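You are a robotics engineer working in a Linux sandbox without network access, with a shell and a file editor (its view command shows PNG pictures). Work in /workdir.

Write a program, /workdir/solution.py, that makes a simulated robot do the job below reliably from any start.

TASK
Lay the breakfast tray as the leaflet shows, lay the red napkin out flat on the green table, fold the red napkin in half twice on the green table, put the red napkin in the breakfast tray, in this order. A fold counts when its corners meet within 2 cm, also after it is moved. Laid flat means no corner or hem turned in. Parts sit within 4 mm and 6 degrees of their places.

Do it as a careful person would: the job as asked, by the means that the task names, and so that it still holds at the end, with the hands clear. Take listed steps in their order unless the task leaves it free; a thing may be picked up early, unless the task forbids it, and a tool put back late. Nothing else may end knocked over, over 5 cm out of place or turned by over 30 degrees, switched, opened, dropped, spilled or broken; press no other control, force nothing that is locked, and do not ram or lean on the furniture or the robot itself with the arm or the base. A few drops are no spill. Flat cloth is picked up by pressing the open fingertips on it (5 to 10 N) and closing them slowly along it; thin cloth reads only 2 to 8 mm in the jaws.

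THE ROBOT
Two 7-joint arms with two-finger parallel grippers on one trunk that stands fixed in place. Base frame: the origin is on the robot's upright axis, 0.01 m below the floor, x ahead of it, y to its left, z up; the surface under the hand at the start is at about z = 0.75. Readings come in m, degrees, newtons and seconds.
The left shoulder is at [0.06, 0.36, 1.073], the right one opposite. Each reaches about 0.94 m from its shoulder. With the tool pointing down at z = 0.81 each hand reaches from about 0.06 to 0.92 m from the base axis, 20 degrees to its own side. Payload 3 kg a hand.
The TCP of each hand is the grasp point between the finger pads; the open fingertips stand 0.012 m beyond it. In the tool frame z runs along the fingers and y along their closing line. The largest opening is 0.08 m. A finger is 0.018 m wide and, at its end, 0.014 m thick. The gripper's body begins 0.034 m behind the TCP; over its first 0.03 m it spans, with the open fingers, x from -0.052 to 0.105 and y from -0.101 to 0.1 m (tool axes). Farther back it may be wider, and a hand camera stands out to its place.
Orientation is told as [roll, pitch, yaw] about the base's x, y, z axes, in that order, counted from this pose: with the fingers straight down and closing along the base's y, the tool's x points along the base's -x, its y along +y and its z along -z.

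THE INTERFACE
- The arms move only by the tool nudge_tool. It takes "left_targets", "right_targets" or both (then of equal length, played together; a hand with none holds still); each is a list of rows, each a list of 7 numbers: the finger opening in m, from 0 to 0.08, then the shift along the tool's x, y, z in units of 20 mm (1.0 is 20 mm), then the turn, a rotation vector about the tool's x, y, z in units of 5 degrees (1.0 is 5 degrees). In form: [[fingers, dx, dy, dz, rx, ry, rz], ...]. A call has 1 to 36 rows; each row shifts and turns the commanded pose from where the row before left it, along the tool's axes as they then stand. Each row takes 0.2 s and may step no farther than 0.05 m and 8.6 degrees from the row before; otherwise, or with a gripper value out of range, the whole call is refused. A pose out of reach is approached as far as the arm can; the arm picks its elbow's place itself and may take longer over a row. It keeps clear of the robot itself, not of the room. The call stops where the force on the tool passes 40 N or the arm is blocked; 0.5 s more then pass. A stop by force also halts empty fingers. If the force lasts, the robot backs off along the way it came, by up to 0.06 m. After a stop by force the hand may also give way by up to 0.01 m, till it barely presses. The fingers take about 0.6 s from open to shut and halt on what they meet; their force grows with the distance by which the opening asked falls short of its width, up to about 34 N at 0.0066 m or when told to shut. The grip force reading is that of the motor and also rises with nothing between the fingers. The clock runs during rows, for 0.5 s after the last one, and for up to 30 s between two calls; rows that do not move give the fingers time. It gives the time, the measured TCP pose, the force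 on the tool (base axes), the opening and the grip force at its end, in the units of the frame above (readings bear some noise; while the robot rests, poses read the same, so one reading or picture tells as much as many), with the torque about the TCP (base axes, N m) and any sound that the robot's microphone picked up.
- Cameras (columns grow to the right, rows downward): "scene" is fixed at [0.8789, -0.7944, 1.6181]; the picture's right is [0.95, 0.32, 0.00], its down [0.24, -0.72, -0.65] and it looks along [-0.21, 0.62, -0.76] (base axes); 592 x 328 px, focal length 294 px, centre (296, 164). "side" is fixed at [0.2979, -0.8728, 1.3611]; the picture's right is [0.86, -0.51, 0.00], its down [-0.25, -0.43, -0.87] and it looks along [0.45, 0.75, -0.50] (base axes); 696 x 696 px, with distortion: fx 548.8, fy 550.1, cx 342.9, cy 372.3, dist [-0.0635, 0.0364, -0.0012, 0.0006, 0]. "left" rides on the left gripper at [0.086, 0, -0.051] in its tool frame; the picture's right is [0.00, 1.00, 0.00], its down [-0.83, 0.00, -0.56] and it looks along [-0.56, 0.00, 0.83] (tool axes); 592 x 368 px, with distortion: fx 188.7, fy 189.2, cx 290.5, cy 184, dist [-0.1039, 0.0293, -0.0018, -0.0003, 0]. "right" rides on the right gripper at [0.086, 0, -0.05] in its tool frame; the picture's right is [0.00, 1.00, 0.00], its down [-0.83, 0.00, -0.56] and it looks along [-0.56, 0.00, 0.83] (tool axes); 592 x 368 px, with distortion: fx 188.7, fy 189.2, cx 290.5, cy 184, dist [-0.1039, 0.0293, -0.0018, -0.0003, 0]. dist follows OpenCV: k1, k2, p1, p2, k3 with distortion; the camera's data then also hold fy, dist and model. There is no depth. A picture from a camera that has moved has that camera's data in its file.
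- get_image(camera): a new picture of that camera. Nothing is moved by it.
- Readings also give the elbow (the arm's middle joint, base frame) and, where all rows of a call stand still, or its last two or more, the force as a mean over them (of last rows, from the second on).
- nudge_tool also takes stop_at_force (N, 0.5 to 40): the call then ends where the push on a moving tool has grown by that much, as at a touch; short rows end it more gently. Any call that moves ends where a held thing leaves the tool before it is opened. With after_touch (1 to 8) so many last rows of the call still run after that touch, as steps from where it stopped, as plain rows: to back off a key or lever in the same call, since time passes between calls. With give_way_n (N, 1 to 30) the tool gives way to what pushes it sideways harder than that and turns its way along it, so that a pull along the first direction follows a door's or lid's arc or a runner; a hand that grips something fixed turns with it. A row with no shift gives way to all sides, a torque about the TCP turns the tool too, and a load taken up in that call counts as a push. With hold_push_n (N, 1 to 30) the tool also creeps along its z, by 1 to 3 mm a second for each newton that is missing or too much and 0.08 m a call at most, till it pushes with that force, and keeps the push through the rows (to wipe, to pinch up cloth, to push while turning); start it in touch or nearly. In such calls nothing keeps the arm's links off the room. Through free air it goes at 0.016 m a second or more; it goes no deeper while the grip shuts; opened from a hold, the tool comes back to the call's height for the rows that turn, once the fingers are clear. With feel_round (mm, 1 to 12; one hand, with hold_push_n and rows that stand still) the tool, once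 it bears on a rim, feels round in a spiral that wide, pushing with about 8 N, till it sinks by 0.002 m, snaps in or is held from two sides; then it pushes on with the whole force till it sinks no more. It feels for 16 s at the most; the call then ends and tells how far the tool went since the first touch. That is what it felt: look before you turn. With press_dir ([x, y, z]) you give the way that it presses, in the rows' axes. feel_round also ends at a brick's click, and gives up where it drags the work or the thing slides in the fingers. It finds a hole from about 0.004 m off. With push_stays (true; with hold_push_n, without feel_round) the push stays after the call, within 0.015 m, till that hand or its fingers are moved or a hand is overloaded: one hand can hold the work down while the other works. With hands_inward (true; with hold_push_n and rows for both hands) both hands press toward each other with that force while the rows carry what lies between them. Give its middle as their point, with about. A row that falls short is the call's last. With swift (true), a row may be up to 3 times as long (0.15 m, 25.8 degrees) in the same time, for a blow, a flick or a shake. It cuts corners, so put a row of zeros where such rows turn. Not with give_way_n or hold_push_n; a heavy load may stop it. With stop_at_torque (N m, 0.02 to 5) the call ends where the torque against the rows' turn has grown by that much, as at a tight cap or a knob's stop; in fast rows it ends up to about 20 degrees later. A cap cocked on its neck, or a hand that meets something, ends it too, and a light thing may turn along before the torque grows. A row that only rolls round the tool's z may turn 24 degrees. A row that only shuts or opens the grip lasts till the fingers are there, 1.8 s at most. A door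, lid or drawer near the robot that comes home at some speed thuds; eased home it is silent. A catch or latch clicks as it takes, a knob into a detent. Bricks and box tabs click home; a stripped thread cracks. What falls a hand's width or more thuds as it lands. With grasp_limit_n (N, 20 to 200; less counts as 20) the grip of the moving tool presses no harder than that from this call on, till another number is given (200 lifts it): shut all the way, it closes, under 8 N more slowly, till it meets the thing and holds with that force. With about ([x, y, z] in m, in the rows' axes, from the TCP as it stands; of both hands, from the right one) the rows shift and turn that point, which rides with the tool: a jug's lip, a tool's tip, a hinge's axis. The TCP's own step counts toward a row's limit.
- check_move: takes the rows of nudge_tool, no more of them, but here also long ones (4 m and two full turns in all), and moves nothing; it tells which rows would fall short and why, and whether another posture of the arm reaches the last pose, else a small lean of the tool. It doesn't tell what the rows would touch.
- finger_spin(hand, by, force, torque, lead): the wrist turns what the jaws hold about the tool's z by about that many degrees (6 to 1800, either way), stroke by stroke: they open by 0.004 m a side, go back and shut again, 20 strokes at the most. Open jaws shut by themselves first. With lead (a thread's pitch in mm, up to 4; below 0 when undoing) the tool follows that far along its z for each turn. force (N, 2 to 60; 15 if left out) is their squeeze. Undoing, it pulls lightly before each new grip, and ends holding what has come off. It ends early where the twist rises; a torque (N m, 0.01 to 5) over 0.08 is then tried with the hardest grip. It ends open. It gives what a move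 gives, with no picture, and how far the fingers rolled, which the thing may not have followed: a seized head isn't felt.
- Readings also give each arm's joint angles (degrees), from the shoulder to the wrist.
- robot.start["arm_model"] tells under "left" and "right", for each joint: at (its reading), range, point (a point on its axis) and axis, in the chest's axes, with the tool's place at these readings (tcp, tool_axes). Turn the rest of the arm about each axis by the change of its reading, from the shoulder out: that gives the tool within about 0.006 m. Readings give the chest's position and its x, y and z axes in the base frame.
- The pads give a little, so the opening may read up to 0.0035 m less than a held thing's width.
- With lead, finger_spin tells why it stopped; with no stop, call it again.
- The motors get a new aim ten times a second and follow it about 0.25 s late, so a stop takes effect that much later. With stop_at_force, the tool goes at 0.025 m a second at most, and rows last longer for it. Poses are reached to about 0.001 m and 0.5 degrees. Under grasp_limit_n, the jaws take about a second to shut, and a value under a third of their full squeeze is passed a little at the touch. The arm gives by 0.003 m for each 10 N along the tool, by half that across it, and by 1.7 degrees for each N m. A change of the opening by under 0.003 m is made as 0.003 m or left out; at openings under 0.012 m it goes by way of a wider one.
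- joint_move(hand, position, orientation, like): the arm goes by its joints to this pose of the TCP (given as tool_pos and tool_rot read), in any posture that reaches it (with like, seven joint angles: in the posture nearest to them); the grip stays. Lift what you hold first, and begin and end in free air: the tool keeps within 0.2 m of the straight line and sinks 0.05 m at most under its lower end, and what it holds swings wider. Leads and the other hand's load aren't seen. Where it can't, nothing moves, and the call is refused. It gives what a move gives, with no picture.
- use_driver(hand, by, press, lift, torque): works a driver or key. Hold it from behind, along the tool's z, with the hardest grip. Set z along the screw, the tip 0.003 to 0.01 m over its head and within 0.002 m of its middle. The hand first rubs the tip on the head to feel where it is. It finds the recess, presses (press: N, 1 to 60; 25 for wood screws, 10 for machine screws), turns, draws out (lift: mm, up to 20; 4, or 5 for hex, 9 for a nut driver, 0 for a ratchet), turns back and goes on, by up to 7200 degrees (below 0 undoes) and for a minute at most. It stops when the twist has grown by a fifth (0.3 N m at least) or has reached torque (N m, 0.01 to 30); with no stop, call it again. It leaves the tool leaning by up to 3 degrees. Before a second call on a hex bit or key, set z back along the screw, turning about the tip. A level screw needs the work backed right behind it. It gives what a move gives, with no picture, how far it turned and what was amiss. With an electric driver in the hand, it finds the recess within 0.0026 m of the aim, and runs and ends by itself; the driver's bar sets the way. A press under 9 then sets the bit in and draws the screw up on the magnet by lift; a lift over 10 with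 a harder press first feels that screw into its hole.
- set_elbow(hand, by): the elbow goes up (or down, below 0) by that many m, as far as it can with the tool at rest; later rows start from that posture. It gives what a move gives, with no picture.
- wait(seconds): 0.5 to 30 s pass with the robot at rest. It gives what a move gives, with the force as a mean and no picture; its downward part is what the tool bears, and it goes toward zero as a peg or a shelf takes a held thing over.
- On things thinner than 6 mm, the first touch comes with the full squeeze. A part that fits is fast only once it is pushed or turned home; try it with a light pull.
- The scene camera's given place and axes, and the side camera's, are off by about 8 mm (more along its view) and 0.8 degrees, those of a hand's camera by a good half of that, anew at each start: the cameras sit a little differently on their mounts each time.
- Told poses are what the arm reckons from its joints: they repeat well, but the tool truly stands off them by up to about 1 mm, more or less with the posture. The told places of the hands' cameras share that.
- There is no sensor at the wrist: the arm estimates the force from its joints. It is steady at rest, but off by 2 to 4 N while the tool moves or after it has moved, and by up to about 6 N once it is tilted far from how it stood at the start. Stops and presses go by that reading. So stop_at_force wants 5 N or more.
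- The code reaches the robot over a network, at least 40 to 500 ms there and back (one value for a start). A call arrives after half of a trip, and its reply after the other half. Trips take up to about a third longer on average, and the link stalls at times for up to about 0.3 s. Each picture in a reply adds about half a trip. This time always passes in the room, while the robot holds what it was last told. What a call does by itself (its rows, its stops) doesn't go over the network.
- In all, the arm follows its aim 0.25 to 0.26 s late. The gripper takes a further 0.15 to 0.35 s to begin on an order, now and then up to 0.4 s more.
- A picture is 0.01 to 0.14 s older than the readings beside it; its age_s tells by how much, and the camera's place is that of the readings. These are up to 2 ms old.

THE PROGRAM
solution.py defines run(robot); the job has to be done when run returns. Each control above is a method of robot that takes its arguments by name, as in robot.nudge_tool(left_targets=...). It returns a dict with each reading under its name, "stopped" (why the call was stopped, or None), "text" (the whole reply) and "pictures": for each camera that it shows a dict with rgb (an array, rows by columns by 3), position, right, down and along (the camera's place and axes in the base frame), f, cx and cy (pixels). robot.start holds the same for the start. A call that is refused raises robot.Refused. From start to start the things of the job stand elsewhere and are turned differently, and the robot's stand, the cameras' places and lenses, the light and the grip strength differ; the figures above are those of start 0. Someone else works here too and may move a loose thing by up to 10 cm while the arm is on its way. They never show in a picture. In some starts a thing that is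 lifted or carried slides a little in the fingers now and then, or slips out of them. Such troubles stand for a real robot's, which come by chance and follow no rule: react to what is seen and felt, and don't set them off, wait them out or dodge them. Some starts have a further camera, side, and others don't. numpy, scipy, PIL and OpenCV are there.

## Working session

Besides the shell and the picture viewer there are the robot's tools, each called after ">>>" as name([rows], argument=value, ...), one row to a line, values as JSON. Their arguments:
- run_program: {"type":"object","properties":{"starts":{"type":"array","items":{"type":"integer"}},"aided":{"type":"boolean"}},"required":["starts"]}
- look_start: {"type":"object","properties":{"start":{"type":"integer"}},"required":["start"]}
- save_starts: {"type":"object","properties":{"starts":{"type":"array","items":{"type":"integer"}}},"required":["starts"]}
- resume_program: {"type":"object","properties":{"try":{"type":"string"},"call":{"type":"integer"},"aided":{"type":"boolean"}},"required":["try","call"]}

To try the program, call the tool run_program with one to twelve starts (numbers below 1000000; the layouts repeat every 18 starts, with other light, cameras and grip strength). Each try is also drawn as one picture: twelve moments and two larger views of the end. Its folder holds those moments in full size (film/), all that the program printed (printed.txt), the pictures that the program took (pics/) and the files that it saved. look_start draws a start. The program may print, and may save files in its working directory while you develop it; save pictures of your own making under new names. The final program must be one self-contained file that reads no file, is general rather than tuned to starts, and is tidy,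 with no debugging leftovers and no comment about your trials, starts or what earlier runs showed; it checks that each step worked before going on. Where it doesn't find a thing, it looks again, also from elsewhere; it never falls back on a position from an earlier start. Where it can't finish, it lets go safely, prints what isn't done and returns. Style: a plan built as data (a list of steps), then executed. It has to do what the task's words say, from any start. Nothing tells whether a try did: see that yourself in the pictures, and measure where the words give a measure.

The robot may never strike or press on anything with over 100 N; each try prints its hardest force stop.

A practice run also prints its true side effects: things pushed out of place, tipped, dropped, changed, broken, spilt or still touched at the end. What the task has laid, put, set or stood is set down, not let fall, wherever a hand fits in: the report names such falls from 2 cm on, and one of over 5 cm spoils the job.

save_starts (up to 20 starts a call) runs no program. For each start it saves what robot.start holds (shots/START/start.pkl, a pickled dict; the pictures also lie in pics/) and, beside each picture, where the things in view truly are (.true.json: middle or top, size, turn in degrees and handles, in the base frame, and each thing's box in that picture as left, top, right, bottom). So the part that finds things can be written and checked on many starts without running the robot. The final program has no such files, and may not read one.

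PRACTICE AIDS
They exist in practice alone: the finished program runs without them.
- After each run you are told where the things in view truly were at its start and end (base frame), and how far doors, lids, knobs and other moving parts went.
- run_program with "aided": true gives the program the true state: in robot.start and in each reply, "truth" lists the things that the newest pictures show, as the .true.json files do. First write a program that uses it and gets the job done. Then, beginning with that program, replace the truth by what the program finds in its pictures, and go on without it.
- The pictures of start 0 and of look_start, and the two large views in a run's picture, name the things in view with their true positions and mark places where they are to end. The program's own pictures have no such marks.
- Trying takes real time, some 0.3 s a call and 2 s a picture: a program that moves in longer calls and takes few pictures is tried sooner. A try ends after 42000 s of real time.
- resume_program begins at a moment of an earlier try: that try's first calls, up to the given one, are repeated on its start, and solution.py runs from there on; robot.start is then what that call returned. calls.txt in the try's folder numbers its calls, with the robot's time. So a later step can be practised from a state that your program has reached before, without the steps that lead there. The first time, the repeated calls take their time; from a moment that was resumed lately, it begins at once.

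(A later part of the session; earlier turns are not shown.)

```bash
cd /workdir && cat src/85_lift.py src/95_plan.py
```

```text
# ---------------------------------------------------------------- holding the napkin

# How far from its shoulder a hand works: high over the table, down on it, and there with room to spare.
HIGH_RANGE, LOW_RANGE, EASY_RANGE = (0.27, 0.88), (0.38, 0.82), (0.39, 0.78)
ARMS_APART, LEAST_SPAN = 0.018, 0.19
CLOTH_READS = (0.001, 0.02)
SPLAY = 0.02
PINCH_PUSH, RESTING_PUSH = 9, 5

# A pinch's pose is that of the open fingers on the cloth. As they shut, the one on the tool's
# +y or -y side may keep its place: then still is 1 or -1, else 0.
Pinch = namedtuple("Pinch", "pose gap still")
# How cloth is laid down: how long and wide it lies, how far the hands go while it sinks, how high they end,
# by what angle their fingers trail, and how they are to stand about its middle when they take it next.
Drape = namedtuple("Drape", "length width run height trail next_stances")


def face_to_face(distance, yaw):
    """The stance of two hands that face each other, the left one with this yaw."""
    return {hand: pose(-side * distance / 2 * heading(yaw), yaw + 90 - 90 * side) for hand, side in SIDE.items()}


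def side_by_side(ahead):
    """The stance of two hands that hold a hem."""
    return {hand: pose([ahead, 0.14 * side, 0]) for hand, side in SIDE.items()}


def find_lanes(bench, stance, drape, facings):
    """Places to end a lay in, each after how tight it is there for the cloth and for hands that stand like this.

    The roomiest come first; above a tightness of 1, something hardly fits.
    """
    def off(mask):
        return chart.read(-chart.depth_in(mask), ends, 1)

    def least(margin, offsets):
        """For each end, the least that the margin comes to at these offsets from it."""
        cells = np.round(offsets @ bench.table[:3, :2] / (3 * chart.cell)).astype(int)
        shape = np.zeros([2 * abs(cells).max() + 1] * 2, np.uint8)
        shape[tuple(cells.T + abs(cells).max())] = 1
        return cv2.erode(margin.astype(np.float32), shape, borderType=cv2.BORDER_REPLICATE)

    chart = bench.chart
    bench.note_heights()
    ends = chart.point(np.moveaxis(np.indices(np.array(chart.bare.shape) // 3 + 20), 0, -1) * 3 - 30)
    on_table, off_wall = 1.5 * (bench.within_edges(ends) - 0.03), 2 * bench.before_wall(ends) - 0.02
    off_things, off_tall_things, off_leaflet = (off(bench.heights[0] > height) for height in (0.003, 0.03, 0.16))
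    off_loose_things = off((bench.fixed > 0) & (chart.distance_to(bench.on_tray | bench.tall) > 0.03))
    stations = [(stance, 0, LOW_RANGE, 0.02), (stance, drape.run, HIGH_RANGE, 0.08)]
    stations += [(poses, drape.length / 2 - 0.015, EASY_RANGE, 0.01) for poses in drape.next_stances]
    lanes = []
    for facing in facings:
        lane, forward = level_frame([0, 0, 0], facing), level_frame([0, 0, 0], wrapped(facing, 0, 180))
        across = (-drape.width / 2, drape.width / 2)
        lying, swept = (placed(lane, box((0.015 - length, 0.015), across, (0, 0), 0.03))
                        for length in (drape.length, drape.run + 0.03))
        margins = [least(on_table, lying), least(off_things, lying) - 0.01, least(off_loose_things, swept) - 0.025,
                   least(off_tall_things, swept) + 0.02]
        for (poses, back, (near, far), leeway), hand in product(stations, HANDS):
            if hand in poses:
                tool = level_frame(-back * heading(facing)) @ forward @ tool_frame(poses[hand])
                stretch = norm((ends + tool[:3, 3] - bench.arms.shoulder[hand])[..., :2])
                body = placed(tool, HAND_BODY)
                wrist = placed(level_frame(tool[:3, 3], -20 * SIDE[hand]) @ MIRROR[hand], UNDER_WRIST)
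                margins += [stretch - near, 1.5 * (far - stretch), least(off_tall_things, body) + leeway,
                            least(off_leaflet, wrist) + 2 * leeway - 0.03, least(off_wall, body)]
        tightness = np.exp(-np.array(margins) / 0.015).sum(axis=0)
        tightness += 6 * (ends[..., 1] - drape.length / 2 * lane[1, 0]) ** 2
        for _ in range(3):
            end = ends.reshape(-1, 3)[tightness.argmin()]
            lane = np.r_[end[:2], drape.height, facing, drape.trail]
            middle = level_frame(end - (drape.length / 2 - 0.015) * heading(facing)) @ forward
            gaps = [bench.arms.gap_between({hand: carried(p, middle) for hand, p in poses.items()})
                    for poses in (stance, *drape.next_stances) if len(poses) == 2]
            lanes.append((tightness.min() + np.exp((ARMS_APART - np.array(gaps)) / 0.01).sum(), lane))
            tightness[norm(ends - end) < 0.025] = np.inf
    return sorted(lanes, key=lambda option: option[0])


def ways_to_lay(bench, stance, drape, facings):
    """Lanes with their drapes, the best first. A long run is worth some tightness: it opens curled corners."""
    drapes = [(cost, drape._replace(run=drape.length + more)) for cost, more in ((0, 0.13), (0.5, 0.08), (1.5, 0.03))]
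    options = [(tightness + cost, lane, drape) for cost, drape in drapes
               for tightness, lane in find_lanes(bench, stance, drape, facings)]
    return [option[1:] for option in sorted(options, key=lambda option: option[0])]


def behind(place, back, height):
    return np.r_[place[:2] - back * heading(place[3])[:2], height, place[3:]]


def descent(lane, drape):
    """The places that the hands pass as they lay cloth down in this lane."""
    return [behind(lane, drape.run, drape.length + 0.025), behind(lane, drape.run - 0.01, drape.length + 0.003),
            behind(lane, drape.length - 0.03, drape.length - 0.04), behind(lane, 0.02, drape.height + 0.005), lane]


class Lift:
    """Pinches that are led as one. A place tells where their middle is: [x, y, height, heading, trail]."""

    def __init__(self, bench, pinches, facing):
        self.bench, self.arms, self.pinches = bench, bench.arms, pinches
        poses = {hand: p + np.r_[still * gap / 2 * heading(p[5] + 90), 0, 0, 0]
                 for hand, (p, gap, still) in pinches.items()}
        middle = np.mean([p[:3] for p in poses.values()], axis=0)
        self.place = np.r_[middle - UP * bench.top, facing, 0]
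        self.offsets = {hand: carried(p, inverse(level_frame(middle, facing))) for hand, p in poses.items()}
        self.way_in = {hand: [raised(pinch.pose, 0.1), pinch.pose] for hand, pinch in pinches.items()}

    def stance(self):
        """The hands' poses about their middle when they stand side by side."""
        about_turn = level_frame([0, 0, 0], self.place[3] - wrapped(self.place[3], 0, 180))
        return {hand: carried(p, about_turn) for hand, p in self.offsets.items()}

    def poses(self, place):
        motion = level_frame(place[:3] + UP * self.bench.top, place[3])
        poses = {hand: carried(p, motion) for hand, p in self.offsets.items()}
        if place[4]:
            tilt = min(place[4], np.interp(place[2], (0.02, 0.12), (0, 65)))
            return {hand: tipped(p, -heading(place[3]), tilt) for hand, p in poses.items()}
        return {hand: self.bench.reaching(hand, p[:3], p[5]) for hand, p in poses.items()}

    def paths(self, *places):
        stops = [self.place, *places]
        passed = [self.poses(place) for a, b in zip(stops, stops[1:])
                  for place in np.linspace(a, b, int(max(norm((b - a)[:3]) / 0.1, abs(b - a)[3] / 12)) + 2)[1:]]
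        return {hand: [poses[hand] for poses in passed] for hand in self.offsets}

    def lead(self, *places, speed=0.12, **options):
        self.arms.move(self.paths(*places), speed, **options)
        self.place = places[-1]

    def fits(self, *places):
        """Whether the hands have room and the arms keep clear of each other on the way through these places."""
        paths = self.paths(*places)
        passed = [dict(zip(paths, poses)) for poses in zip(*paths.values())]
        return (all(self.bench.room(hand, p) > -0.008 for poses in passed for hand, p in poses.items())
                and all(len(poses) == 1 or self.arms.gap_between(poses) > ARMS_APART for poses in passed))

    def can_pass(self, *places):
        """Whether the robot, too, finds that way possible from the posture that it has now."""
        return self.fits(*places) and self.arms.can_follow({hand: self.way_in[hand] + path
                                                            for hand, path in self.paths(*places).items()})

    def look_closely(self, sheet):
        """The napkin's outline, measured better from not far above the pinches."""
        self.bench.travel({hand: raised(pinch.pose, 0.15) for hand, pinch in self.pinches.items()})
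        return Sheet(self.bench, sheet.views + [self.arms.look(hand) for hand in self.pinches])

    def touch_down(self):
        self.arms.follow({hand: [at_height(self.arms.aim[hand], self.bench.top + FINGERTIP + 0.005)]
                          for hand in self.pinches}, 0.025, stop_at_force=7)

    def get_ready(self, posture):
        """High above the table, turn the hands as the pinches need them and park an idle one.

        Close to its shoulder, an arm presses steadily only with the elbow out.
        """
        bench, arms = self.bench, self.arms
        arms.move({hand: [bench.reaching(hand, arms.aim[hand][:3], self.pinches[hand].pose[5])
                          if hand in self.pinches else bench.parked(hand)] for hand in HANDS})
        for hand, pinch in self.pinches.items():
            arms.set_elbow(hand, posture if norm(arms.outward(hand, pinch.pose)) > 0.42 else ELBOW_OUT)

    def approach(self):
        """Set the open fingertips on the cloth."""
        self.arms.gap.update({hand: pinch.gap for hand, pinch in self.pinches.items()})
        self.bench.travel({hand: raised(pinch.pose, 0.04) for hand, pinch in self.pinches.items()})
        self.touch_down()

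    def press_and_slide(self, motions):
        """Set the fingertips on the cloth and take it along as each hand goes through its level motions."""
        arms = self.arms
        self.approach()
        self.slide_fingers({hand: arms.gap[hand] for hand in motions}, 1, 5, hold_push_n=RESTING_PUSH)
        arms.follow({hand: [carried(arms.aim[hand], motion) for motion in way] for hand, way in motions.items()},
                    0.035, hold_push_n=RESTING_PUSH)
        self.withdraw()

    def slide_fingers(self, gaps, rows, pause, **options):
        """Bring the pressing fingertips to these openings; those that are to keep their place do so."""
        slides = {hand: pinch.still * (self.arms.gap[hand] - gaps[hand]) / 2 for hand, pinch in self.pinches.items()}
        self.arms.jaws(gaps, rows, pause, slides, **options)

    def close(self, push):
        """Shut the pressing fingers gently; where they stall on a blunt ridge, squeeze it flat."""
        arms, shut = self.arms, dict.fromkeys(self.pinches, 0.0)
        self.slide_fingers(shut, 12, 7, hold_push_n=push, grasp_limit_n=SQUEEZE)
        stalled = {hand: 0.0 for hand in self.pinches if arms.opening(hand) > 0.008}
        for squeeze in (200, SQUEEZE) if stalled else ():
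            arms.jaws(stalled, 1, 5, grasp_limit_n=squeeze)
        arms.follow({hand: [raised(arms.aim[hand], 0.008)] for hand in self.pinches}, 0.02)

    def take(self, push=PINCH_PUSH, reads=CLOTH_READS):
        """Press the open fingertips on the cloth, close them slowly along it and make sure that they hold it."""
        bench = self.bench
        earlier, bench.tried = bench.tried, bench.tried + [pinch.pose for pinch in self.pinches.values()]
        self.approach()
        self.close(push)
        self.way_in = {hand: [] for hand in self.pinches}
        missed = [pinch.pose for hand, pinch in self.pinches.items()
                  if not reads[0] < self.arms.opening(hand) < reads[1]]
        if missed:
            bench.tried = earlier + missed
            self.unpinch()
            self.withdraw()
            raise Setback("the fingers did not catch the napkin")

    def check(self):
        if min(self.arms.opening(hand) for hand in self.pinches) < CLOTH_READS[0]:
            raise Setback("the napkin slipped from the fingers")

    def shake(self, stroke):
        arms = self.arms
        arms.move({hand: [arms.aim[hand] + np.r_[stroke, 0, 0, 0], arms.aim[hand]] * 2 for hand in self.pinches},
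                  0.74, swift=True)
        arms.rest(0.7)
        arms.aim.update({hand: arms.measured(hand) for hand in self.pinches})

    def span(self):
        return norm((self.offsets["left"] - self.offsets["right"])[:2])

    def set_apart(self, span):
        for p in self.offsets.values():
            p[:2] = 0, np.sign(p[1]) * span / 2

    def stretch(self):
        """Move the hands apart till the cloth between them is taut, then ease it a little."""
        least = self.span()
        self.set_apart(max(least, 0.4))
        self.arms.follow(self.paths(self.place), 0.008, stop_at_force=5)
        self.set_apart(max(least, norm((self.arms.measured("left") - self.arms.measured("right"))[:3]) - 0.012))
        self.lead(self.place)

    def lay(self, lane, drape, speed):
        """Let the hanging hem graze the table, then sink while going ahead, so that the cloth trails out flat."""
        start, *onward = descent(lane, drape)
        self.bench.napkin = at_height(behind(lane, drape.length / 2, 0)[:3], self.bench.top)
        self.lead(start, speed=0.2)
        self.arms.rest(1.5)
        self.lead(*onward, speed=speed)

    def unpinch(self):
        """Loosen the fingers, then open them while they press, which smooths their pleat out."""
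        self.touch_down()
        self.arms.jaws(dict.fromkeys(self.pinches, 0.012), 2)
        self.slide_fingers({hand: pinch.gap for hand, pinch in self.pinches.items()}, 10, 5, hold_push_n=RESTING_PUSH)

    def let_go_of_hem(self):
        """Land moving back and inward, which splays the drooping corners; then open, and draw the slack out."""
        spare = min(self.arms.gap_between(self.poses(self.place)) - ARMS_APART, self.span() - LEAST_SPAN)
        self.set_apart(self.span() - np.clip(spare, 0, 2 * SPLAY))
        self.lead(behind(self.place, SPLAY, FINGERTIP + 0.01), speed=0.05)
        self.unpinch()
        lane = level_frame([0, 0, 0], self.place[3])
        pulls = {hand: placed(lane, [2 * SPLAY, np.sign(p[1]) * SPLAY, 0]) for hand, p in self.offsets.items()}
        self.arms.follow({hand: [self.arms.aim[hand] + np.r_[pull, 0, 0, 0]] for hand, pull in pulls.items()}, 0.03,
                         hold_push_n=RESTING_PUSH)

    def push_over(self):
        """Open the fingers and lay the ridge that stood between them over to the front."""
        self.arms.jaws(dict.fromkeys(self.pinches, 0.03), 3)
        self.arms.follow(self.paths(behind(self.place, -0.04, 0.03)), 0.06)
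        self.withdraw()

    def withdraw(self):
        self.arms.follow({hand: [raised(self.arms.aim[hand], 0.06)] for hand in self.pinches}, 0.08)


# ---------------------------------------------------------------- the plan

# After a setback, the work goes on so many steps back.
Step = namedtuple("Step", "name action arguments attempts back", defaults=[0])

PLAN = [
    Step("find the table and the tray", Bench.get_bearings, (), 3),
    Step("stand the juice glass in the tray", lay_part, (GLASS, 0), 10),
    Step("stand the egg cup in the tray", lay_part, (CUP, 1), 10),
    Step("stand the honey jar in the tray", lay_part, (JAR, 2), 10),
    Step("stand the salt shaker in the tray", lay_part, (SHAKER, 3), 10),
    Step("set the egg in its cup", lay_part, (EGG, CUP), 10),
    Step("chart the cleared table", Bench.survey, (STANDPOINTS[0],), 3),
    Step("lay the napkin out flat", spread_napkin, (), 100),
    Step("fold the napkin in half", fold_napkin, (FIRST_FOLD,), 30, back=1),
    Step("check the first fold", check_fold, (FIRST_FOLD,), 30),
    Step("straighten the folded napkin", straighten, (), 50),
    Step("fold the napkin in half again", fold_napkin, (SECOND_FOLD,), 40, back=1),
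    Step("check the second fold", check_fold, (SECOND_FOLD,), 30),
    Step("put the napkin in the tray", put_napkin_in_tray, (), 20),
]
PATIENCE = 14000


def free_hands(bench):
    """Set down whatever the hands still hold, open them and raise them clear."""
    arms = bench.arms
    if bench.table is None:
        return
    arms.rest(1.0)
    holding = [hand for hand in HANDS if arms.gap[hand] == 0 and arms.opening(hand) > 0.001]
    if holding and bench.napkin is not None:
        middle = np.mean([arms.aim[hand][:3] for hand in holding], axis=0)
        if middle[2] > bench.top + OVER_THINGS:
            arms.follow({hand: [arms.aim[hand] + np.r_[(bench.napkin - middle)[:2], 0, 0, 0, 0]] for hand in holding}, 0.1)
    if holding:
        arms.follow({hand: [at_height(arms.aim[hand], min(arms.aim[hand][2], bench.top + 0.04))] for hand in holding},
                    0.025, stop_at_force=8)
    shut = [hand for hand in HANDS if arms.gap[hand] == 0]
    if shut:
        arms.jaws({hand: min(arms.opening(hand) + 0.025, OPEN) for hand in shut}, 3)
    arms.follow({hand: [bench.aloft(hand, arms.aim[hand], OVER_THINGS)] for hand in HANDS}, 0.1)


def run(robot):
    bench = Bench(robot)
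    attempts, current = [0] * len(PLAN), 0
    while current < len(PLAN) and attempts[current] < PLAN[current].attempts and bench.arms.state["time_s"] < PATIENCE:
        step = PLAN[current]
        attempts[current] += 1
        try:
            step.action(bench, *step.arguments)
            current += 1
        except (Setback, robot.Refused) as trouble:
            print(f"{step.name}: {trouble}")
            free_hands(bench)
            if isinstance(trouble, Blocked) and bench.heights is not None:
                bench.untangle()
            current -= step.back
            if isinstance(trouble, Undone):
                current = [step.action for step in PLAN].index(spread_napkin)
    if bench.table is not None:
        bench.arms.follow({hand: bench.route(hand, bench.parked(hand), OVER_THINGS) for hand in HANDS}, 0.24)
    for step in PLAN[current:]:
        print("not done:", step.name)
```

```bash
cd /workdir && cat src/80_cloth.py dev/e11.py dev/r4.py ex.sh; cat dev/queue.json
```

```text
# ---------------------------------------------------------------- seeing the napkin

NAPKIN, DIAGONAL = 0.368, 0.52
EDGE_STEP = 0.002
SQUARE_ENOUGH = 0.3

# A corner's sides are the directions in which the outline leaves it: onward and backward.
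# Its squareness, from 0 to 1, is how much it looks like one of the napkin's own corners lying flat.
Corner = namedtuple("Corner", "point sides squareness")
# A quadrangle's corners are front left, back left, back right and front right; each side follows its corner.
# Its tips are the outline's farthest points toward them. The outline strays that far from its sides,
# and by its bluntness from its corners.
Quadrangle = namedtuple("Quadrangle", "corners sides tips stray bluntness")


def line_through(points):
    middle = points.mean(axis=0)
    direction = np.linalg.svd(points - middle, full_matrices=False)[2][0]
    return middle, direction * np.sign(direction @ (points[-1] - points[0]))


def crossing(first, second):
    """Where two lines meet, each a point and a direction."""
    (a, along_a), (b, along_b) = first, second
    return a + along_a * np.linalg.lstsq(np.c_[along_a, -along_b], b - a, rcond=None)[0][0]


class Sheet:
    """The napkin's outline as it shows from above."""

    def __init__(self, bench, views):
        surface = shifted(bench.table, [0, 0, 0.002, 0, 0, 0])
        self.views = views
        self.chart = chart = Chart(views, surface, bench.table_half + 0.05, 0.002)
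        red = chart.opened(chart.closest["red"] & ~chart.bare, 0.002)
        blurred = chart.closest["wood"] & (chart.distance_to(chart.bare) < 0.007) & (chart.distance_to(red) < 0.007)
        found = patches(ndimage.binary_fill_holes(~chart.opened(~(red | blurred), 0.004)))
        if not found or found[0].sum() * chart.cell ** 2 < 0.05 * NAPKIN ** 2:
            raise Setback("the napkin is not in view")
        self.mask = found[0]
        self.openness = self.mask.sum() * (chart.cell / NAPKIN) ** 2
        self.middle = at_height(chart.points[self.mask].mean(axis=0), bench.top)
        self.edge = self.sharpened(self.traced())
        self.depth = chart.depth_in(self.mask)
        shade = np.log(chart.rgb[..., 0] + 10)
        self.creases = abs(cv2.GaussianBlur(shade, (0, 0), 1) - cv2.GaussianBlur(shade, (0, 0), 2))
        angles = angle_between(*(np.roll(self.edge, k, axis=0) - self.edge for k in (14, -14)))
        peaks = (angles == ndimage.minimum_filter1d(angles, 21, mode="wrap")) & (angles < 150)
        corners = [self.corner_at(k) for k in np.flatnonzero(peaks)]
        self.corners = [c for c in corners if np.cross(*c.sides)[2] > 0]

    def traced(self):
        """Evenly spaced points counter-clockwise round the mask."""
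        cells = cv2.findContours(self.mask.astype(np.uint8), cv2.RETR_EXTERNAL, cv2.CHAIN_APPROX_NONE)[0][0]
        loop = ndimage.gaussian_filter1d(self.chart.point(cells[:, 0, ::-1]), 1, axis=0, mode="wrap")
        run = np.r_[0, np.cumsum(norm(np.diff(loop, axis=0)))]
        return np.array([np.interp(np.arange(0, run[-1], EDGE_STEP), run, c) for c in loop.T]).T

    def sharpened(self, edge):
        """The outline moved to where the colour is midway between the napkin's and that of the ground."""
        out = np.cross(unit(np.roll(edge, -2, axis=0) - np.roll(edge, 2, axis=0)), UP)
        across = edge[:, None] + out[:, None] * np.linspace(-0.0075, 0.0075, 16)[:, None]
        r, g, _ = sample(self.chart.rgb, self.chart.cells(across)[..., ::-1]).T
        redness = (r - g) / (r + g + 10)
        share = np.clip((redness - redness[-1] + 0.005) / (abs(redness[0] - redness[-1]) + 0.01), 0, 1)
        return edge + out * 0.016 * (share.mean(axis=0)[:, None] - 0.5)

    def corner_at(self, k):
        """The corner at this point of the outline, judged near its tip and, as that may be bent, farther off."""
        near = (norm(self.chart.points - self.edge[k]) < 0.08) & (self.depth > 0.009)
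        roughness = max(np.percentile(self.creases[near], 95) - 0.015, 0) if near.any() else 0.1
        readings = []
        for first, last, trust in ((4, 24, 1.0), (18, 42, 0.75)):
            runs = [self.edge[(k + way * np.arange(first, last)) % len(self.edge)] for way in (1, -1)]
            lines = [line_through(run) for run in runs]
            meeting, sides = crossing(*lines), np.array([along for _, along in lines])
            waviness = max(norm(np.cross(run - middle, along)).max() for run, (middle, along) in zip(runs, lines))
            flaws = [(angle_between(*sides) - 90) / 18, norm(meeting - self.edge[k]) / (first * EDGE_STEP),
                     waviness / 0.006, roughness / 0.025]
            squareness = trust * np.exp(-norm(flaws) ** 2)
            if squareness > SQUARE_ENOUGH or not readings:
                readings.append(Corner(meeting if squareness > SQUARE_ENOUGH else self.edge[k], sides, squareness))
        return max(readings, key=lambda corner: corner.squareness)

    def quadrangle(self, facing):
        """The four-sided figure closest to the outline, with its front about toward this heading."""
        rough, _ = self.chart.rectangle(self.mask)
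        rough = level_frame(rough[:3, 3], wrapped(bearing(rough[:, 0]), facing, 90))
        tips = [(placed(inverse(rough), self.edge) @ heading(way)).argmax() for way in (45, 135, 225, 315)]
        starts, ends, strays = [], [], []
        for first, last in zip(tips, np.roll(tips, -1)):
            side = np.roll(self.edge, -first, axis=0)[8:max((last - first) % len(self.edge) - 8, 12)]
            middle, along = line_through(side)
            out = np.cross(along, UP)
            offsets = (side - middle) @ out
            starts.append((middle + out * np.median(offsets[:20]), along))
            ends.append((middle + out * np.median(offsets[-20:]), along))
            strays.append(abs(offsets).max())
        corners = np.array([crossing(starts[k], ends[k - 1]) for k in range(4)])
        return Quadrangle(corners, norm(np.roll(corners, -1, axis=0) - corners), self.edge[tips], max(strays),
                          cdist(corners, self.edge).min(axis=1))

    def pinch_site(self, point, yaw, gap):
        """The place nearest to the point where both open fingertips stand on the cloth, or None."""
        sites = point + square_of_shifts(0.09, 0.002)
        footprint = box((-0.011, 0.011), (-gap / 2 - 0.013, gap / 2 + 0.013), (0, 0), 0.05)[::2]
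        depths = self.chart.read(self.depth, sites[:, None] + placed(level_frame([0, 0, 0], yaw), footprint))
        sites = sites[depths.min(axis=1) > 0.003]
        return sites[norm(sites - point).argmin()] if len(sites) else None


def is_rectangle(quadrangle, length, width, tolerance):
    return max(quadrangle.stray, *abs(quadrangle.sides - [length, width] * 2)) < tolerance


def is_flat(sheet):
    """Whether the napkin lies at its full size, with straight hems and no more than a slight curl in a corner."""
    _, sides, _, stray, bluntness = sheet.quadrangle(0)
    spans = (sides[:2] + sides[2:]) / 2
    return spans.mean() > NAPKIN - 0.006 and spans.min() > NAPKIN - 0.009 and stray < 0.012 and bluntness.max() < 0.0135


def find_napkin(bench):
    for standpoints in STANDPOINTS:
        views = bench.look_around(standpoints)
        with suppress(Setback):
            return Sheet(bench, views).middle
    raise Setback("the napkin is nowhere to be seen")


def look_at_napkin(bench):
    """Look down from both sides on where the napkin was last; if it isn't there, find it and look again."""
    arms = bench.arms
    arms.gap.update(dict.fromkeys(HANDS, OPEN))
    yaw = bearing(bench.table[:, 0])
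    for _ in range(3):
        expected = find_napkin(bench) if bench.napkin is None else bench.napkin
        bench.napkin = None
        arms.raise_elbows()
        above = np.r_[np.clip(expected[:2], (0.4, -0.13), (0.66, 0.16)), bench.top + 0.36]
        bench.travel({hand: bench.reaching(hand, above + 0.19 * side * heading(yaw + 90), yaw - 90 * side)
                      for hand, side in SIDE.items()})
        sheet = Sheet(bench, [arms.look(hand) for hand in HANDS])
        bench.napkin = sheet.middle
        if norm(sheet.middle - expected) < 0.12:
            return sheet
    raise Setback("the napkin does not stay where it is")


import json
def variant():
    q = json.load(open('/workdir/dev/queue.json')); json.dump(q[1:], open('/workdir/dev/queue.json', 'w')); log('VARIANT', q[0]); return q[0]
def zoom(b, cam):
    im = np.array(b.robot.get_image(camera=cam)['pictures'][cam]['rgb'], np.float32)[130:320, 176:404]
    im = 255 * np.clip(im / np.percentile(im, 99), 0, 1) ** .6
    cv2.imwrite(f'shot_{Spy.me.n:04d}.png', cv2.resize(im, (360, 300), interpolation=cv2.INTER_CUBIC).clip(0, 255).astype(np.uint8)[..., ::-1])
def here(b):
    a = b.arms; a.aim = {h: a.measured(h) for h in HANDS}
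    return Lift(b, {h: Pinch(at_height(a.aim[h], b.top + FINGERTIP), a.gap[h], 0) for h in HANDS}, a.aim['left'][5] + 90)
def rub(b, legs, push):
    """legs: (rows, left gap, right gap, travel toward the left hand)"""
    a = b.arms; way = unit(at_height((a.aim['left'] - a.aim['right'])[:3], 0)); T = {}
    for i, h in enumerate(HANDS):
        g = a.gap[h]; rows = []; d = tool_frame(a.aim[h])[:3, :3].T @ way
        for n, *gs, t in legs:
            goal = g if gs[i] is None else gs[i]
            rows += [[float(x), *(d * t / n / .02), 0, 0, 0] for x in np.linspace(g, goal, n + 1)[1:]]; g = goal
        T[h + '_targets'] = rows; a.gap[h] = g
    a.state = b.robot.nudge_tool(**T, hold_push_n=push, grasp_limit_n=21, push_stays=True)
def in_place(b, V):
    a = b.arms; b.reaching = lambda h, p, y: pose(p, y)
    a.gap.update(zip(HANDS, V['g0']))
    a.move({h: [at_height(a.aim[h], b.top + .03) + np.r_[placed(level_frame([0, 0, 0], a.aim[h][5]), [*d, 0]), 0, 0, 0]] for h, d in zip(HANDS, V.get('d', [[0, 0]] * 2))})
    l = here(b); l.touch_down()
    for legs in V['calls']:
        if legs[0] == 'up':
            a.follow({h: [a.aim[h] + np.r_[placed(level_frame([0, 0, 0], a.aim[h][5]), d), 0, 0, 0]] for h, d in zip(HANDS, legs[1:]) if d}, .04); continue
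        if legs[0] in HANDS:
            h = legs[0]; a.jaws({h: legs[1]}, legs[2], 7, {h: 0}, hold_push_n=V.get('push', 5), grasp_limit_n=21, push_stays=True)
        else: rub(b, legs, V.get('push', 5))
        l = here(b); zoom(b, 'right'); V.get('both') and zoom(b, 'left'); log('F1', [c[:2] for c in inlift(l)], gaps(b))
    a.follow({h: [raised(a.aim[h], .01)] for h in HANDS}, .02)
    a.follow({h: [at_height(a.aim[h], b.top + .21)] for h in HANDS}, .1); a.rest(1.0); zoom(b, 'right')
    c = np.array(inlift(l)); log('F2', c[:, 1], c[:, 2], 'spread', round(cdist(c[:, 1:], c[:, 1:]).max()), gaps(b))
def mom(b): return [round(float(np.array(b.arms.state[h + '_moment']) @ heading(b.arms.aim[h][5])), 2) for h in HANDS], [b.arms.force(h).tolist() for h in HANDS], [b.arms.measured(h)[3:5].tolist() for h in HANDS]
def rolls(b, V):
    a = b.arms; a.gap.update(zip(HANDS, V['g0'])); base = dict(a.aim)
    for r in V['r']:
        a.move({h: [np.r_[base[h][:2], b.top + .02, r, 0, base[h][5]]] for h in HANDS}, .05); log('F0', r, mom(b))
        rub(b, [[10, None, None, 0]], V['push']); log('F1', r, mom(b)); here(b)
        a.follow({h: [raised(a.aim[h], .01)] for h in HANDS}, .04)
def run(robot):
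    P = variant(); b = restored(robot, P.get('src', '074_start43'))
    globals()[P.get('f', 'in_place')](b, P)
run = spied(run)
import random, resource
chance = random.SystemRandom().random
def zoom(b, cam):
    im = np.array(b.robot.get_image(camera=cam)['pictures'][cam]['rgb'], np.float32)[70:330, 134:446]
    im = 255 * np.clip(im / np.percentile(im, 99), 0, 1) ** .7
    cv2.imwrite(f'shot_{Spy.me.n:04d}.png', cv2.resize(im, (360, 300), interpolation=cv2.INTER_CUBIC).clip(0, 255).astype(np.uint8)[..., ::-1])
MODE = []
_take3 = Lift.take
def _take4(l, *a, **k):
    if MODE: log('F0', inlift(l))
    _take3(l, *a, **k)
Lift.take = _take4
_close = Lift.close
def _close2(l, push):
    _close(l, push)
    if MODE: log('F1', inlift(l), gaps(l.bench))
Lift.close = _close2
_jaws = Arms.jaws
def _jaws2(a, *x, **k):
    if k.get('grasp_limit_n') == 200: log('STALL', gaps(BENCH[-1]))
    _jaws(a, *x, **k)
Arms.jaws = _jaws2
def probe(b, h, pt, yaw, push=5, base=0):
    a = b.arms; a.gap[h] = 0.0
    p = pose(at_height(pt, b.top + FINGERTIP + base), yaw)
    b.travel({h: raised(p, .02)}, .03); a.follow({h: [raised(p, .007)]}, .025)
    a.jaws({h: 0.0}, 1, 9, {h: 0}, hold_push_n=push)
    z, f = a.measured(h)[2] - p[2], a.force(h)[2]
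    a.follow({h: [raised(p, .02)]}, .08)
    return round(float(z * 1e3), 1)
def probes(b, sheet, second, base=0):
    q = sheet.quadrangle(b.creases[0]); r0 = rel()
    ks = [int((q.corners @ sum(map(heading, b.creases))).argmin())] if second else [1, 2]
    for i in ks:
        k = q.corners[i]; d = unit(unit(q.corners[i - 1] - k) + unit(q.corners[(i + 1) % 4] - k))
        opts = [(h, Pinch(pose(at_height(k, b.top + FINGERTIP + base), wrapped(bearing(d), MIDDLE_YAW[h], 180)), 0.0, 0)) for h in HANDS]
        h, pin = min(opts, key=lambda o: abs(norm(b.arms.outward(o[0], k)) - .56) + (b.room(o[0], o[1].pose) < 0))
        if b.room(h, pin.pose) < 0: log('NOPROBE'); continue
        Lift(b, {h: pin}, 0).get_ready(ELBOW_OUT); b.arms.gap[h] = 0.0; b.send(h, raised(pin.pose, .05))
        out = [probe(b, h, k + s * d, pin.pose[5], base=base) for s in (.07, .024, .014, .006)]
        log('PROBE', 1 + second, out, [x[:2] for x in inframe(level_frame(k, bearing(d))) if abs(x[0]) + abs(x[1]) < 150], r0, rel())
        b.arms.follow({h: [b.aloft(h, b.arms.aim[h], .3)]}, .24)
def kshot(b):
    k = own().mean(axis=0); c = np.array(Spy.me.truth['red napkin']['centre']); yaw = bearing(c - k)
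    for y in (yaw, yaw + 180):
        for h in ('right', 'left'):
            p = pose(at_height(k, b.top + .06) + .02 * heading(y), y)
            if abs(wrapped(y - MIDDLE_YAW[h])) < 105 and b.room(h, p) > 0:
                b.arms.gap[h] = OPEN; b.send(h, p); zoom(b, h); log('KSHOT', 'in' if y > yaw else 'out', rel())
                b.arms.follow({h: [b.aloft(h, b.arms.aim[h], .3)]}, .24); break
_fold = fold_napkin
def fold_napkin(b, fold):
    MODE[:] = ['A']; second = fold.width < NAPKIN
    log('FOLD', 1 + second, fold.gap, 'A')
    try: _fold(b, fold)
    finally: log('FOLDED', rel()); MODE[:] = []
_check = check_fold
def check_fold(b, fold):
    second = fold.width < NAPKIN; ok = False
    try: _check(b, fold); ok = True
    finally:
        q = LAST[0].quadrangle(b.creases[0]); log('CHECK', 1 + second, ok, (q.sides * 1e3).round().astype(int), round(q.stray * 1e3), (q.bluntness * 1e3).round().astype(int), rel())
    if second: probes(b, LAST[0], second); kshot(b)
trace('turn_on_table', lambda r, b, s, t: ('TWIST', r, round(t)))
LAST = []
_look = look_at_napkin
def look_at_napkin(b): LAST[:] = [_look(b)]; return LAST[0]
_put = put_napkin_in_tray
def put_napkin_in_tray(b):
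    _put(b); log('CYCLE', rel()); log('RSS', resource.getrusage(0).ru_maxrss // 1000); raise Undone('again')
trace('slide_packet', lambda r, b, p, *g: (inframe(g[-1]), rel()))
trace('draw_over_rim', lambda r, b, s, g: (inframe(g), rel()))
trace('pull_taut', lambda r, b, e, l: (r, round(1e3 * l), rel()))
trace('hang_by_one_corner', before=lambda b, s: '')
trace('spread_napkin', lambda r, b: ('FLAT', nap(b)))
_hang = hang_by_two_corners
def hang_by_two_corners(b, l, lane, drape, taut):
    calm = taut and chance() > .35
    log('HANG2', 'calm' if calm else 'taut' if taut else 'slack', round(lane[3])); _hang(b, l, lane, drape, calm)
LIMIT = 2200
time_limit(LIMIT); retrace()
_fh = free_hands
def free_hands(b):
    _fh(b)
    if Spy.me.t > LIMIT + 50 or os.path.exists('/workdir/dev/STOP'): raise TimeUp
run = spied(run)
#!/bin/sh
for r in "$@"; do grep -hE "VARIANT|\] [FT][0-9]|Error|Setback|passed its|leant" runs/${r}_*/log.txt | sed 's/^\[[0-9]* [0-9]*s\] //; s/,//g' | cut -c1-150; done
[]
```

```bash
cd /workdir && cat f2.py; python3 f2.py 092 | cut -c1-220; cat dev/cd.py | head -80
```

```text
"""f2.py RUN: second folds, corners as (along lane, across) bottom to top; readings open side first"""
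import re,glob,sys,numpy as np
for f in sorted(glob.glob(f'runs/{sys.argv[1]}_start*/log.txt')):
    on=False; s=f.split('start')[1].split('/')[0]
    for l in open(f):
        m=re.match(r'\[(\d+) (\d+)s\] (.*)',l)
        if not m: continue
        n,t,x=m.groups()
        if x.startswith('FOLD 2'): on=True; D={'n':n,'st':''}
        elif x.startswith(('FOLD 1','HANG2','hang_by_one')): on=False
        A=lambda:np.array(eval(re.search(r'\[\[.*\]\]',x).group(0)))
        if x.startswith('F0') and not on and abs(A()[:,:2]).min()>120: a=A(); lower=a[:,0]>0; face='+' if np.cross(a[1]-a[0],a[2]-a[1])[2]>0 else '-'
        if not on: continue
        if x.startswith('F0'): D['0']=A()
        elif x.startswith('STALL'): D['st']=x[6:]
        elif x.startswith('F1'): D['1']=A(); D['g']=x.split(']] ')[1]
        elif x.startswith('lay '): D['lay']=A(); D['run']=re.search(r"(-?\d+), 'run(\d+)', (\[.*?\])",x).groups()
        elif x.startswith('push_over'): D['po']=A()
        elif x.startswith('CHECK 2'):
            fr=D['0'][:,0]>0; o=np.argsort(np.where(fr,lower*1,3-lower*1)); sg=np.sign(D['0'][0,1]); left=(sg>0)==(abs(int(D['run'][0]))<90)
            R=lambda k,i:' '.join(str(abs(v)) for v in D[k][o,i]); G=lambda g:eval(g)[::1 if left else -1]
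            print(s,D['n'],face,''.join(str(k+1) for k in o),'S'*bool(D['st']),*G(D['g']),'>',G(D['run'][2])[0],'| x',R('0',0),'>',R('1',0),'>',R('po',0),'| y',R('0',1),'>',R('1',1),'>',R('po',1),'|',x[8:9],max(eval(x[x.rindex('['):])))
54 857 + 2341  4.2 3.2 > 4.0 | x 187 182 187 186 > 148 147 148 145 > 119 139 152 146 | y 83 83 90 96 > 85 84 92 97 > 72 89 90 98 | T 39
55 595 + 2341  3.1 3.4 > 3.1 | x 182 189 189 188 > 144 155 154 148 > 131 157 160 137 | y 85 93 94 96 > 89 91 80 85 > 91 79 74 97 | F 34
55 973 + 4123  4.5 3.1 > 4.2 | x 181 188 180 182 > 143 150 135 135 > 120 143 147 144 | y 82 94 96 96 > 84 95 95 100 > 75 97 80 94 | T 32
57 335 - 1432  3.1 3.1 > 3.1 | x 185 188 190 177 > 148 159 160 143 > 135 161 158 133 | y 93 96 94 83 > 91 89 88 84 > 94 80 84 89 | F 30
57 674 - 1432  3.1 2.8 > 3.1 | x 182 189 188 174 > 160 165 162 146 > 151 160 165 137 | y 80 79 92 95 > 71 72 87 91 > 74 72 78 94 | F 33
57 978 - 1432  3.1 3.1 > 2.8 | x 170 184 189 181 > 143 156 158 148 > 129 143 161 144 | y 89 83 90 93 > 83 76 87 92 > 87 57 77 89 | F 33
61 414 - 3412  3.0 2.6 > 3.0 | x 198 182 186 173 > 166 156 163 146 > 144 158 162 141 | y 50 89 90 90 > 52 84 79 84 > 70 75 74 89 | F 27
61 656 - 4321  3.3 3.0 > 3.3 | x 175 184 188 186 > 131 140 148 147 > 101 143 147 148 | y 80 89 94 93 > 87 95 97 95 > 56 89 86 88 | T 57
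64 603 - 3412 S 3.4 3.0 > 3.4 | x 181 181 189 187 > 141 141 149 146 > 130 139 148 147 | y 95 90 92 97 > 98 94 108 110 > 94 89 103 105 | F 20
64 821 + 1432  3.4 3.0 > 3.4 | x 189 166 191 181 > 149 128 160 144 > 134 142 164 139 | y 95 71 86 87 > 97 73 82 86 > 98 87 79 88 | F 35
66 456 + 3214  3.0 3.0 > 3.0 | x 186 186 190 181 > 149 157 160 145 > 135 163 157 134 | y 96 98 93 88 > 94 91 85 85 > 94 78 84 91 | F 33
66 833 - 3412 S 3.3 3.0 > 3.3 | x 186 185 192 180 > 160 158 162 146 > 150 159 164 136 | y 87 89 90 93 > 79 82 88 91 > 78 70 80 96 | F 35
68 674 + 1234  5.3 3.4 > 5.0 | x 178 184 184 187 > 144 150 142 141 > 132 145 139 121 | y 96 93 89 94 > 94 91 94 99 > 96 81 85 99 | F 31
68 963 - 4321  3.6 3.9 > 3.4 | x 186 188 185 186 > 149 151 145 144 > 136 141 145 141 | y 86 84 85 94 > 88 87 87 97 > 92 94 86 98 | T 12
70 949 - 1234  3.1 3.1 > 3.1 | x 170 181 186 182 > 143 155 160 151 > 133 164 162 143 | y 100 99 96 89 > 93 89 86 85 > 90 74 80 86 | F 35
71 445 + 4123  4.2 2.7 > 3.9 | x 183 189 184 188 > 145 151 146 148 > 133 145 146 143 | y 92 89 99 96 > 91 90 99 96 > 91 91 91 93 | F 13
import os
def tp(b, x, y, z=0.0): return placed(b.table, [x, y, z])
def intab(b, p): return (placed(inverse(b.table), p) * 1e3).round().astype(int).tolist()
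def own(): return np.array(Spy.me.truth['red napkin']['own_corners'])
def face(): o = own(); return '+' if np.cross(o[1] - o[0], o[2] - o[1])[2] > 0 else '-'
def nap(b):
    t = Spy.me.truth.get('red napkin')
    return t and (intab(b, t['own_corners']), t['lies_open'], round((t['top_z'] - b.top) * 1e3))
def gaps(b): return [round(b.arms.opening(h) * 1e3, 1) for h in HANDS]
def hands(b): return [(h[0], intab(b, b.arms.measured(h)[:3]), round(b.arms.opening(h) * 1e3, 1), b.arms.force(h).round().tolist()) for h in HANDS]
def snap(b, cam='scene'):
    b.robot.get_image(camera=cam); log('snap', nap(b), hands(b))
_sheet = Sheet.__init__
def _sheet2(self, b, views, *a):
    _sheet(self, b, views, *a)
    c = self.chart; im = c.rgb.astype(np.uint8).copy()
    def cell(p): return tuple(int(q) for q in np.round(c.cells(p))[::-1])
    for p in self.edge[::3]: cv2.circle(im, cell(p), 0, (255, 255, 0), -1)
    for q in self.corners: cv2.circle(im, cell(q.point), 5 + int(6 * q.squareness), (0, 255, 255), 1)
    if 'red napkin' in Spy.me.truth:
        for p, col in zip(own(), [(255, 255, 255), (0, 0, 255), (0, 0, 0), (255, 0, 255)]): cv2.circle(im, cell(p), 3, col, -1)
    b.pic = (im, cell, Spy.me.n); save_top(b)
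    q = self.quadrangle(0); log('sheet', (q.sides * 1e3).round().astype(int), round(q.stray * 1e3), nap(b))
def save_top(b):
    im = b.pic[0][15:325, 30:][::-1, ::-1].copy()
    cv2.putText(im, f'{b.pic[2]}', (44, 34), 0, 0.6, (255, 255, 255), 1)
    cv2.imwrite(f'top_{b.pic[2]:04d}.png', im[..., ::-1])
Sheet.__init__ = _sheet2
def restored(robot, src):
    b = Bench(robot); D = pickle.load(open(f'/workdir/runs/{src}/data.pkl', 'rb'))
    for h in HANDS: b.arms.mount[h].error = D['mount'][h][1]
    b.table, b.table_half, b.tray = D['table'], D['half'], D['tray']
    return b
def rel():
    if 'red napkin' not in Spy.me.truth: return None
    o = own(); return (norm(o[:, None] - o) * 1e3).round().astype(int)[np.triu_indices(4, 1)].tolist()
def inlift(l):
    if 'red napkin' not in Spy.me.truth: return None
    return (placed(inverse(level_frame([*l.place[:2], l.bench.top], l.place[3])), own()) * 1e3).round().astype(int).tolist()
def shot(b, cam):
    im = np.array(b.robot.get_image(camera=cam)['pictures'][cam]['rgb'], np.uint8)
    im = cv2.resize(im, (500, 500))[120:420, 100:460] if cam == 'side' else im[20:320, 110:470] if cam == 'scene' else cv2.resize(im[:340, 86:494], (360, 300))
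    cv2.imwrite(f'shot_{Spy.me.n:04d}.png', im[..., ::-1])
def swivel(b):
    out = []
    for h in HANDS:
        s = b.arms.shoulder[h]; d = b.arms.measured(h)[:3] - s
        out.append(int(SIDE[h] * (np.array(b.arms.state[h + '_elbow']) - s) @ heading(bearing(d) + 90) * 100))
    return out
_take = Lift.take
def _take2(l, *a, **k):
    b = l.bench; n0 = len(b.tried)
    ok = False
    try: _take(l, *a, **k); ok = True
    finally:
        for h, p in l.pinches.items():
            miss = not ok and any(q is p.pose for q in b.tried[n0:])
            log('PINCH', h[0], 'gap', p.gap, 'MISS' if miss else round(b.arms.opening(h) * 1e3, 1), intab(b, p.pose[:3])[:2], 'yaw', round(p.pose[5]), 'lean', round(p.pose[4]), 'sw', swivel(b)[h == 'right'])
            if hasattr(b, 'pic'): cv2.line(b.pic[0], *[b.pic[1](p.pose[:3] + k * p.gap / 2 * heading(p.pose[5] + 90)) for k in (1, -1)], (0, 0, 0) if miss else (255, 255, 255), 2)
        if hasattr(b, 'pic'): save_top(b)
Lift.take = _take2
trace('stretch', lambda r, l: round(l.span(), 3), owner=Lift)
trace('lay', lambda r, l, lane, d, *a: (intab(l.bench, lane[:3])[:2], round(lane[3]), 'run%d' % round(1e3 * (d.run - d.length)), gaps(l.bench), inlift(l)), owner=Lift)
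trace('let_go_of_hem', lambda r, l, *a: inlift(l), owner=Lift)
trace('push_over', lambda r, l: inlift(l), owner=Lift)
_cf = Arms.can_follow
def _cf2(a, paths):
    r = _cf(a, paths)
    if not r: log('CANNOT', getattr(Spy.me, 'checked', '')[:330].replace('\n', ' '))
    return r
Arms.can_follow = _cf2
trace('packet_frame', lambda r, b, s: ('PACKET', rel()))
trace('free_hands')
def print(*a): log('PRINT', *a)
def retrace():
    PLAN[:] = [s._replace(action=globals().get(s.action.__name__, s.action)) for s in PLAN]
def closeup(b, h, pt, yaw, z=.05):
    b.arms.gap[h] = OPEN
    b.travel({h: pose(at_height(pt, b.top + z) + .02 * heading(yaw), yaw)}, .08); shot(b, h)
class TimeUp(Exception): pass
```

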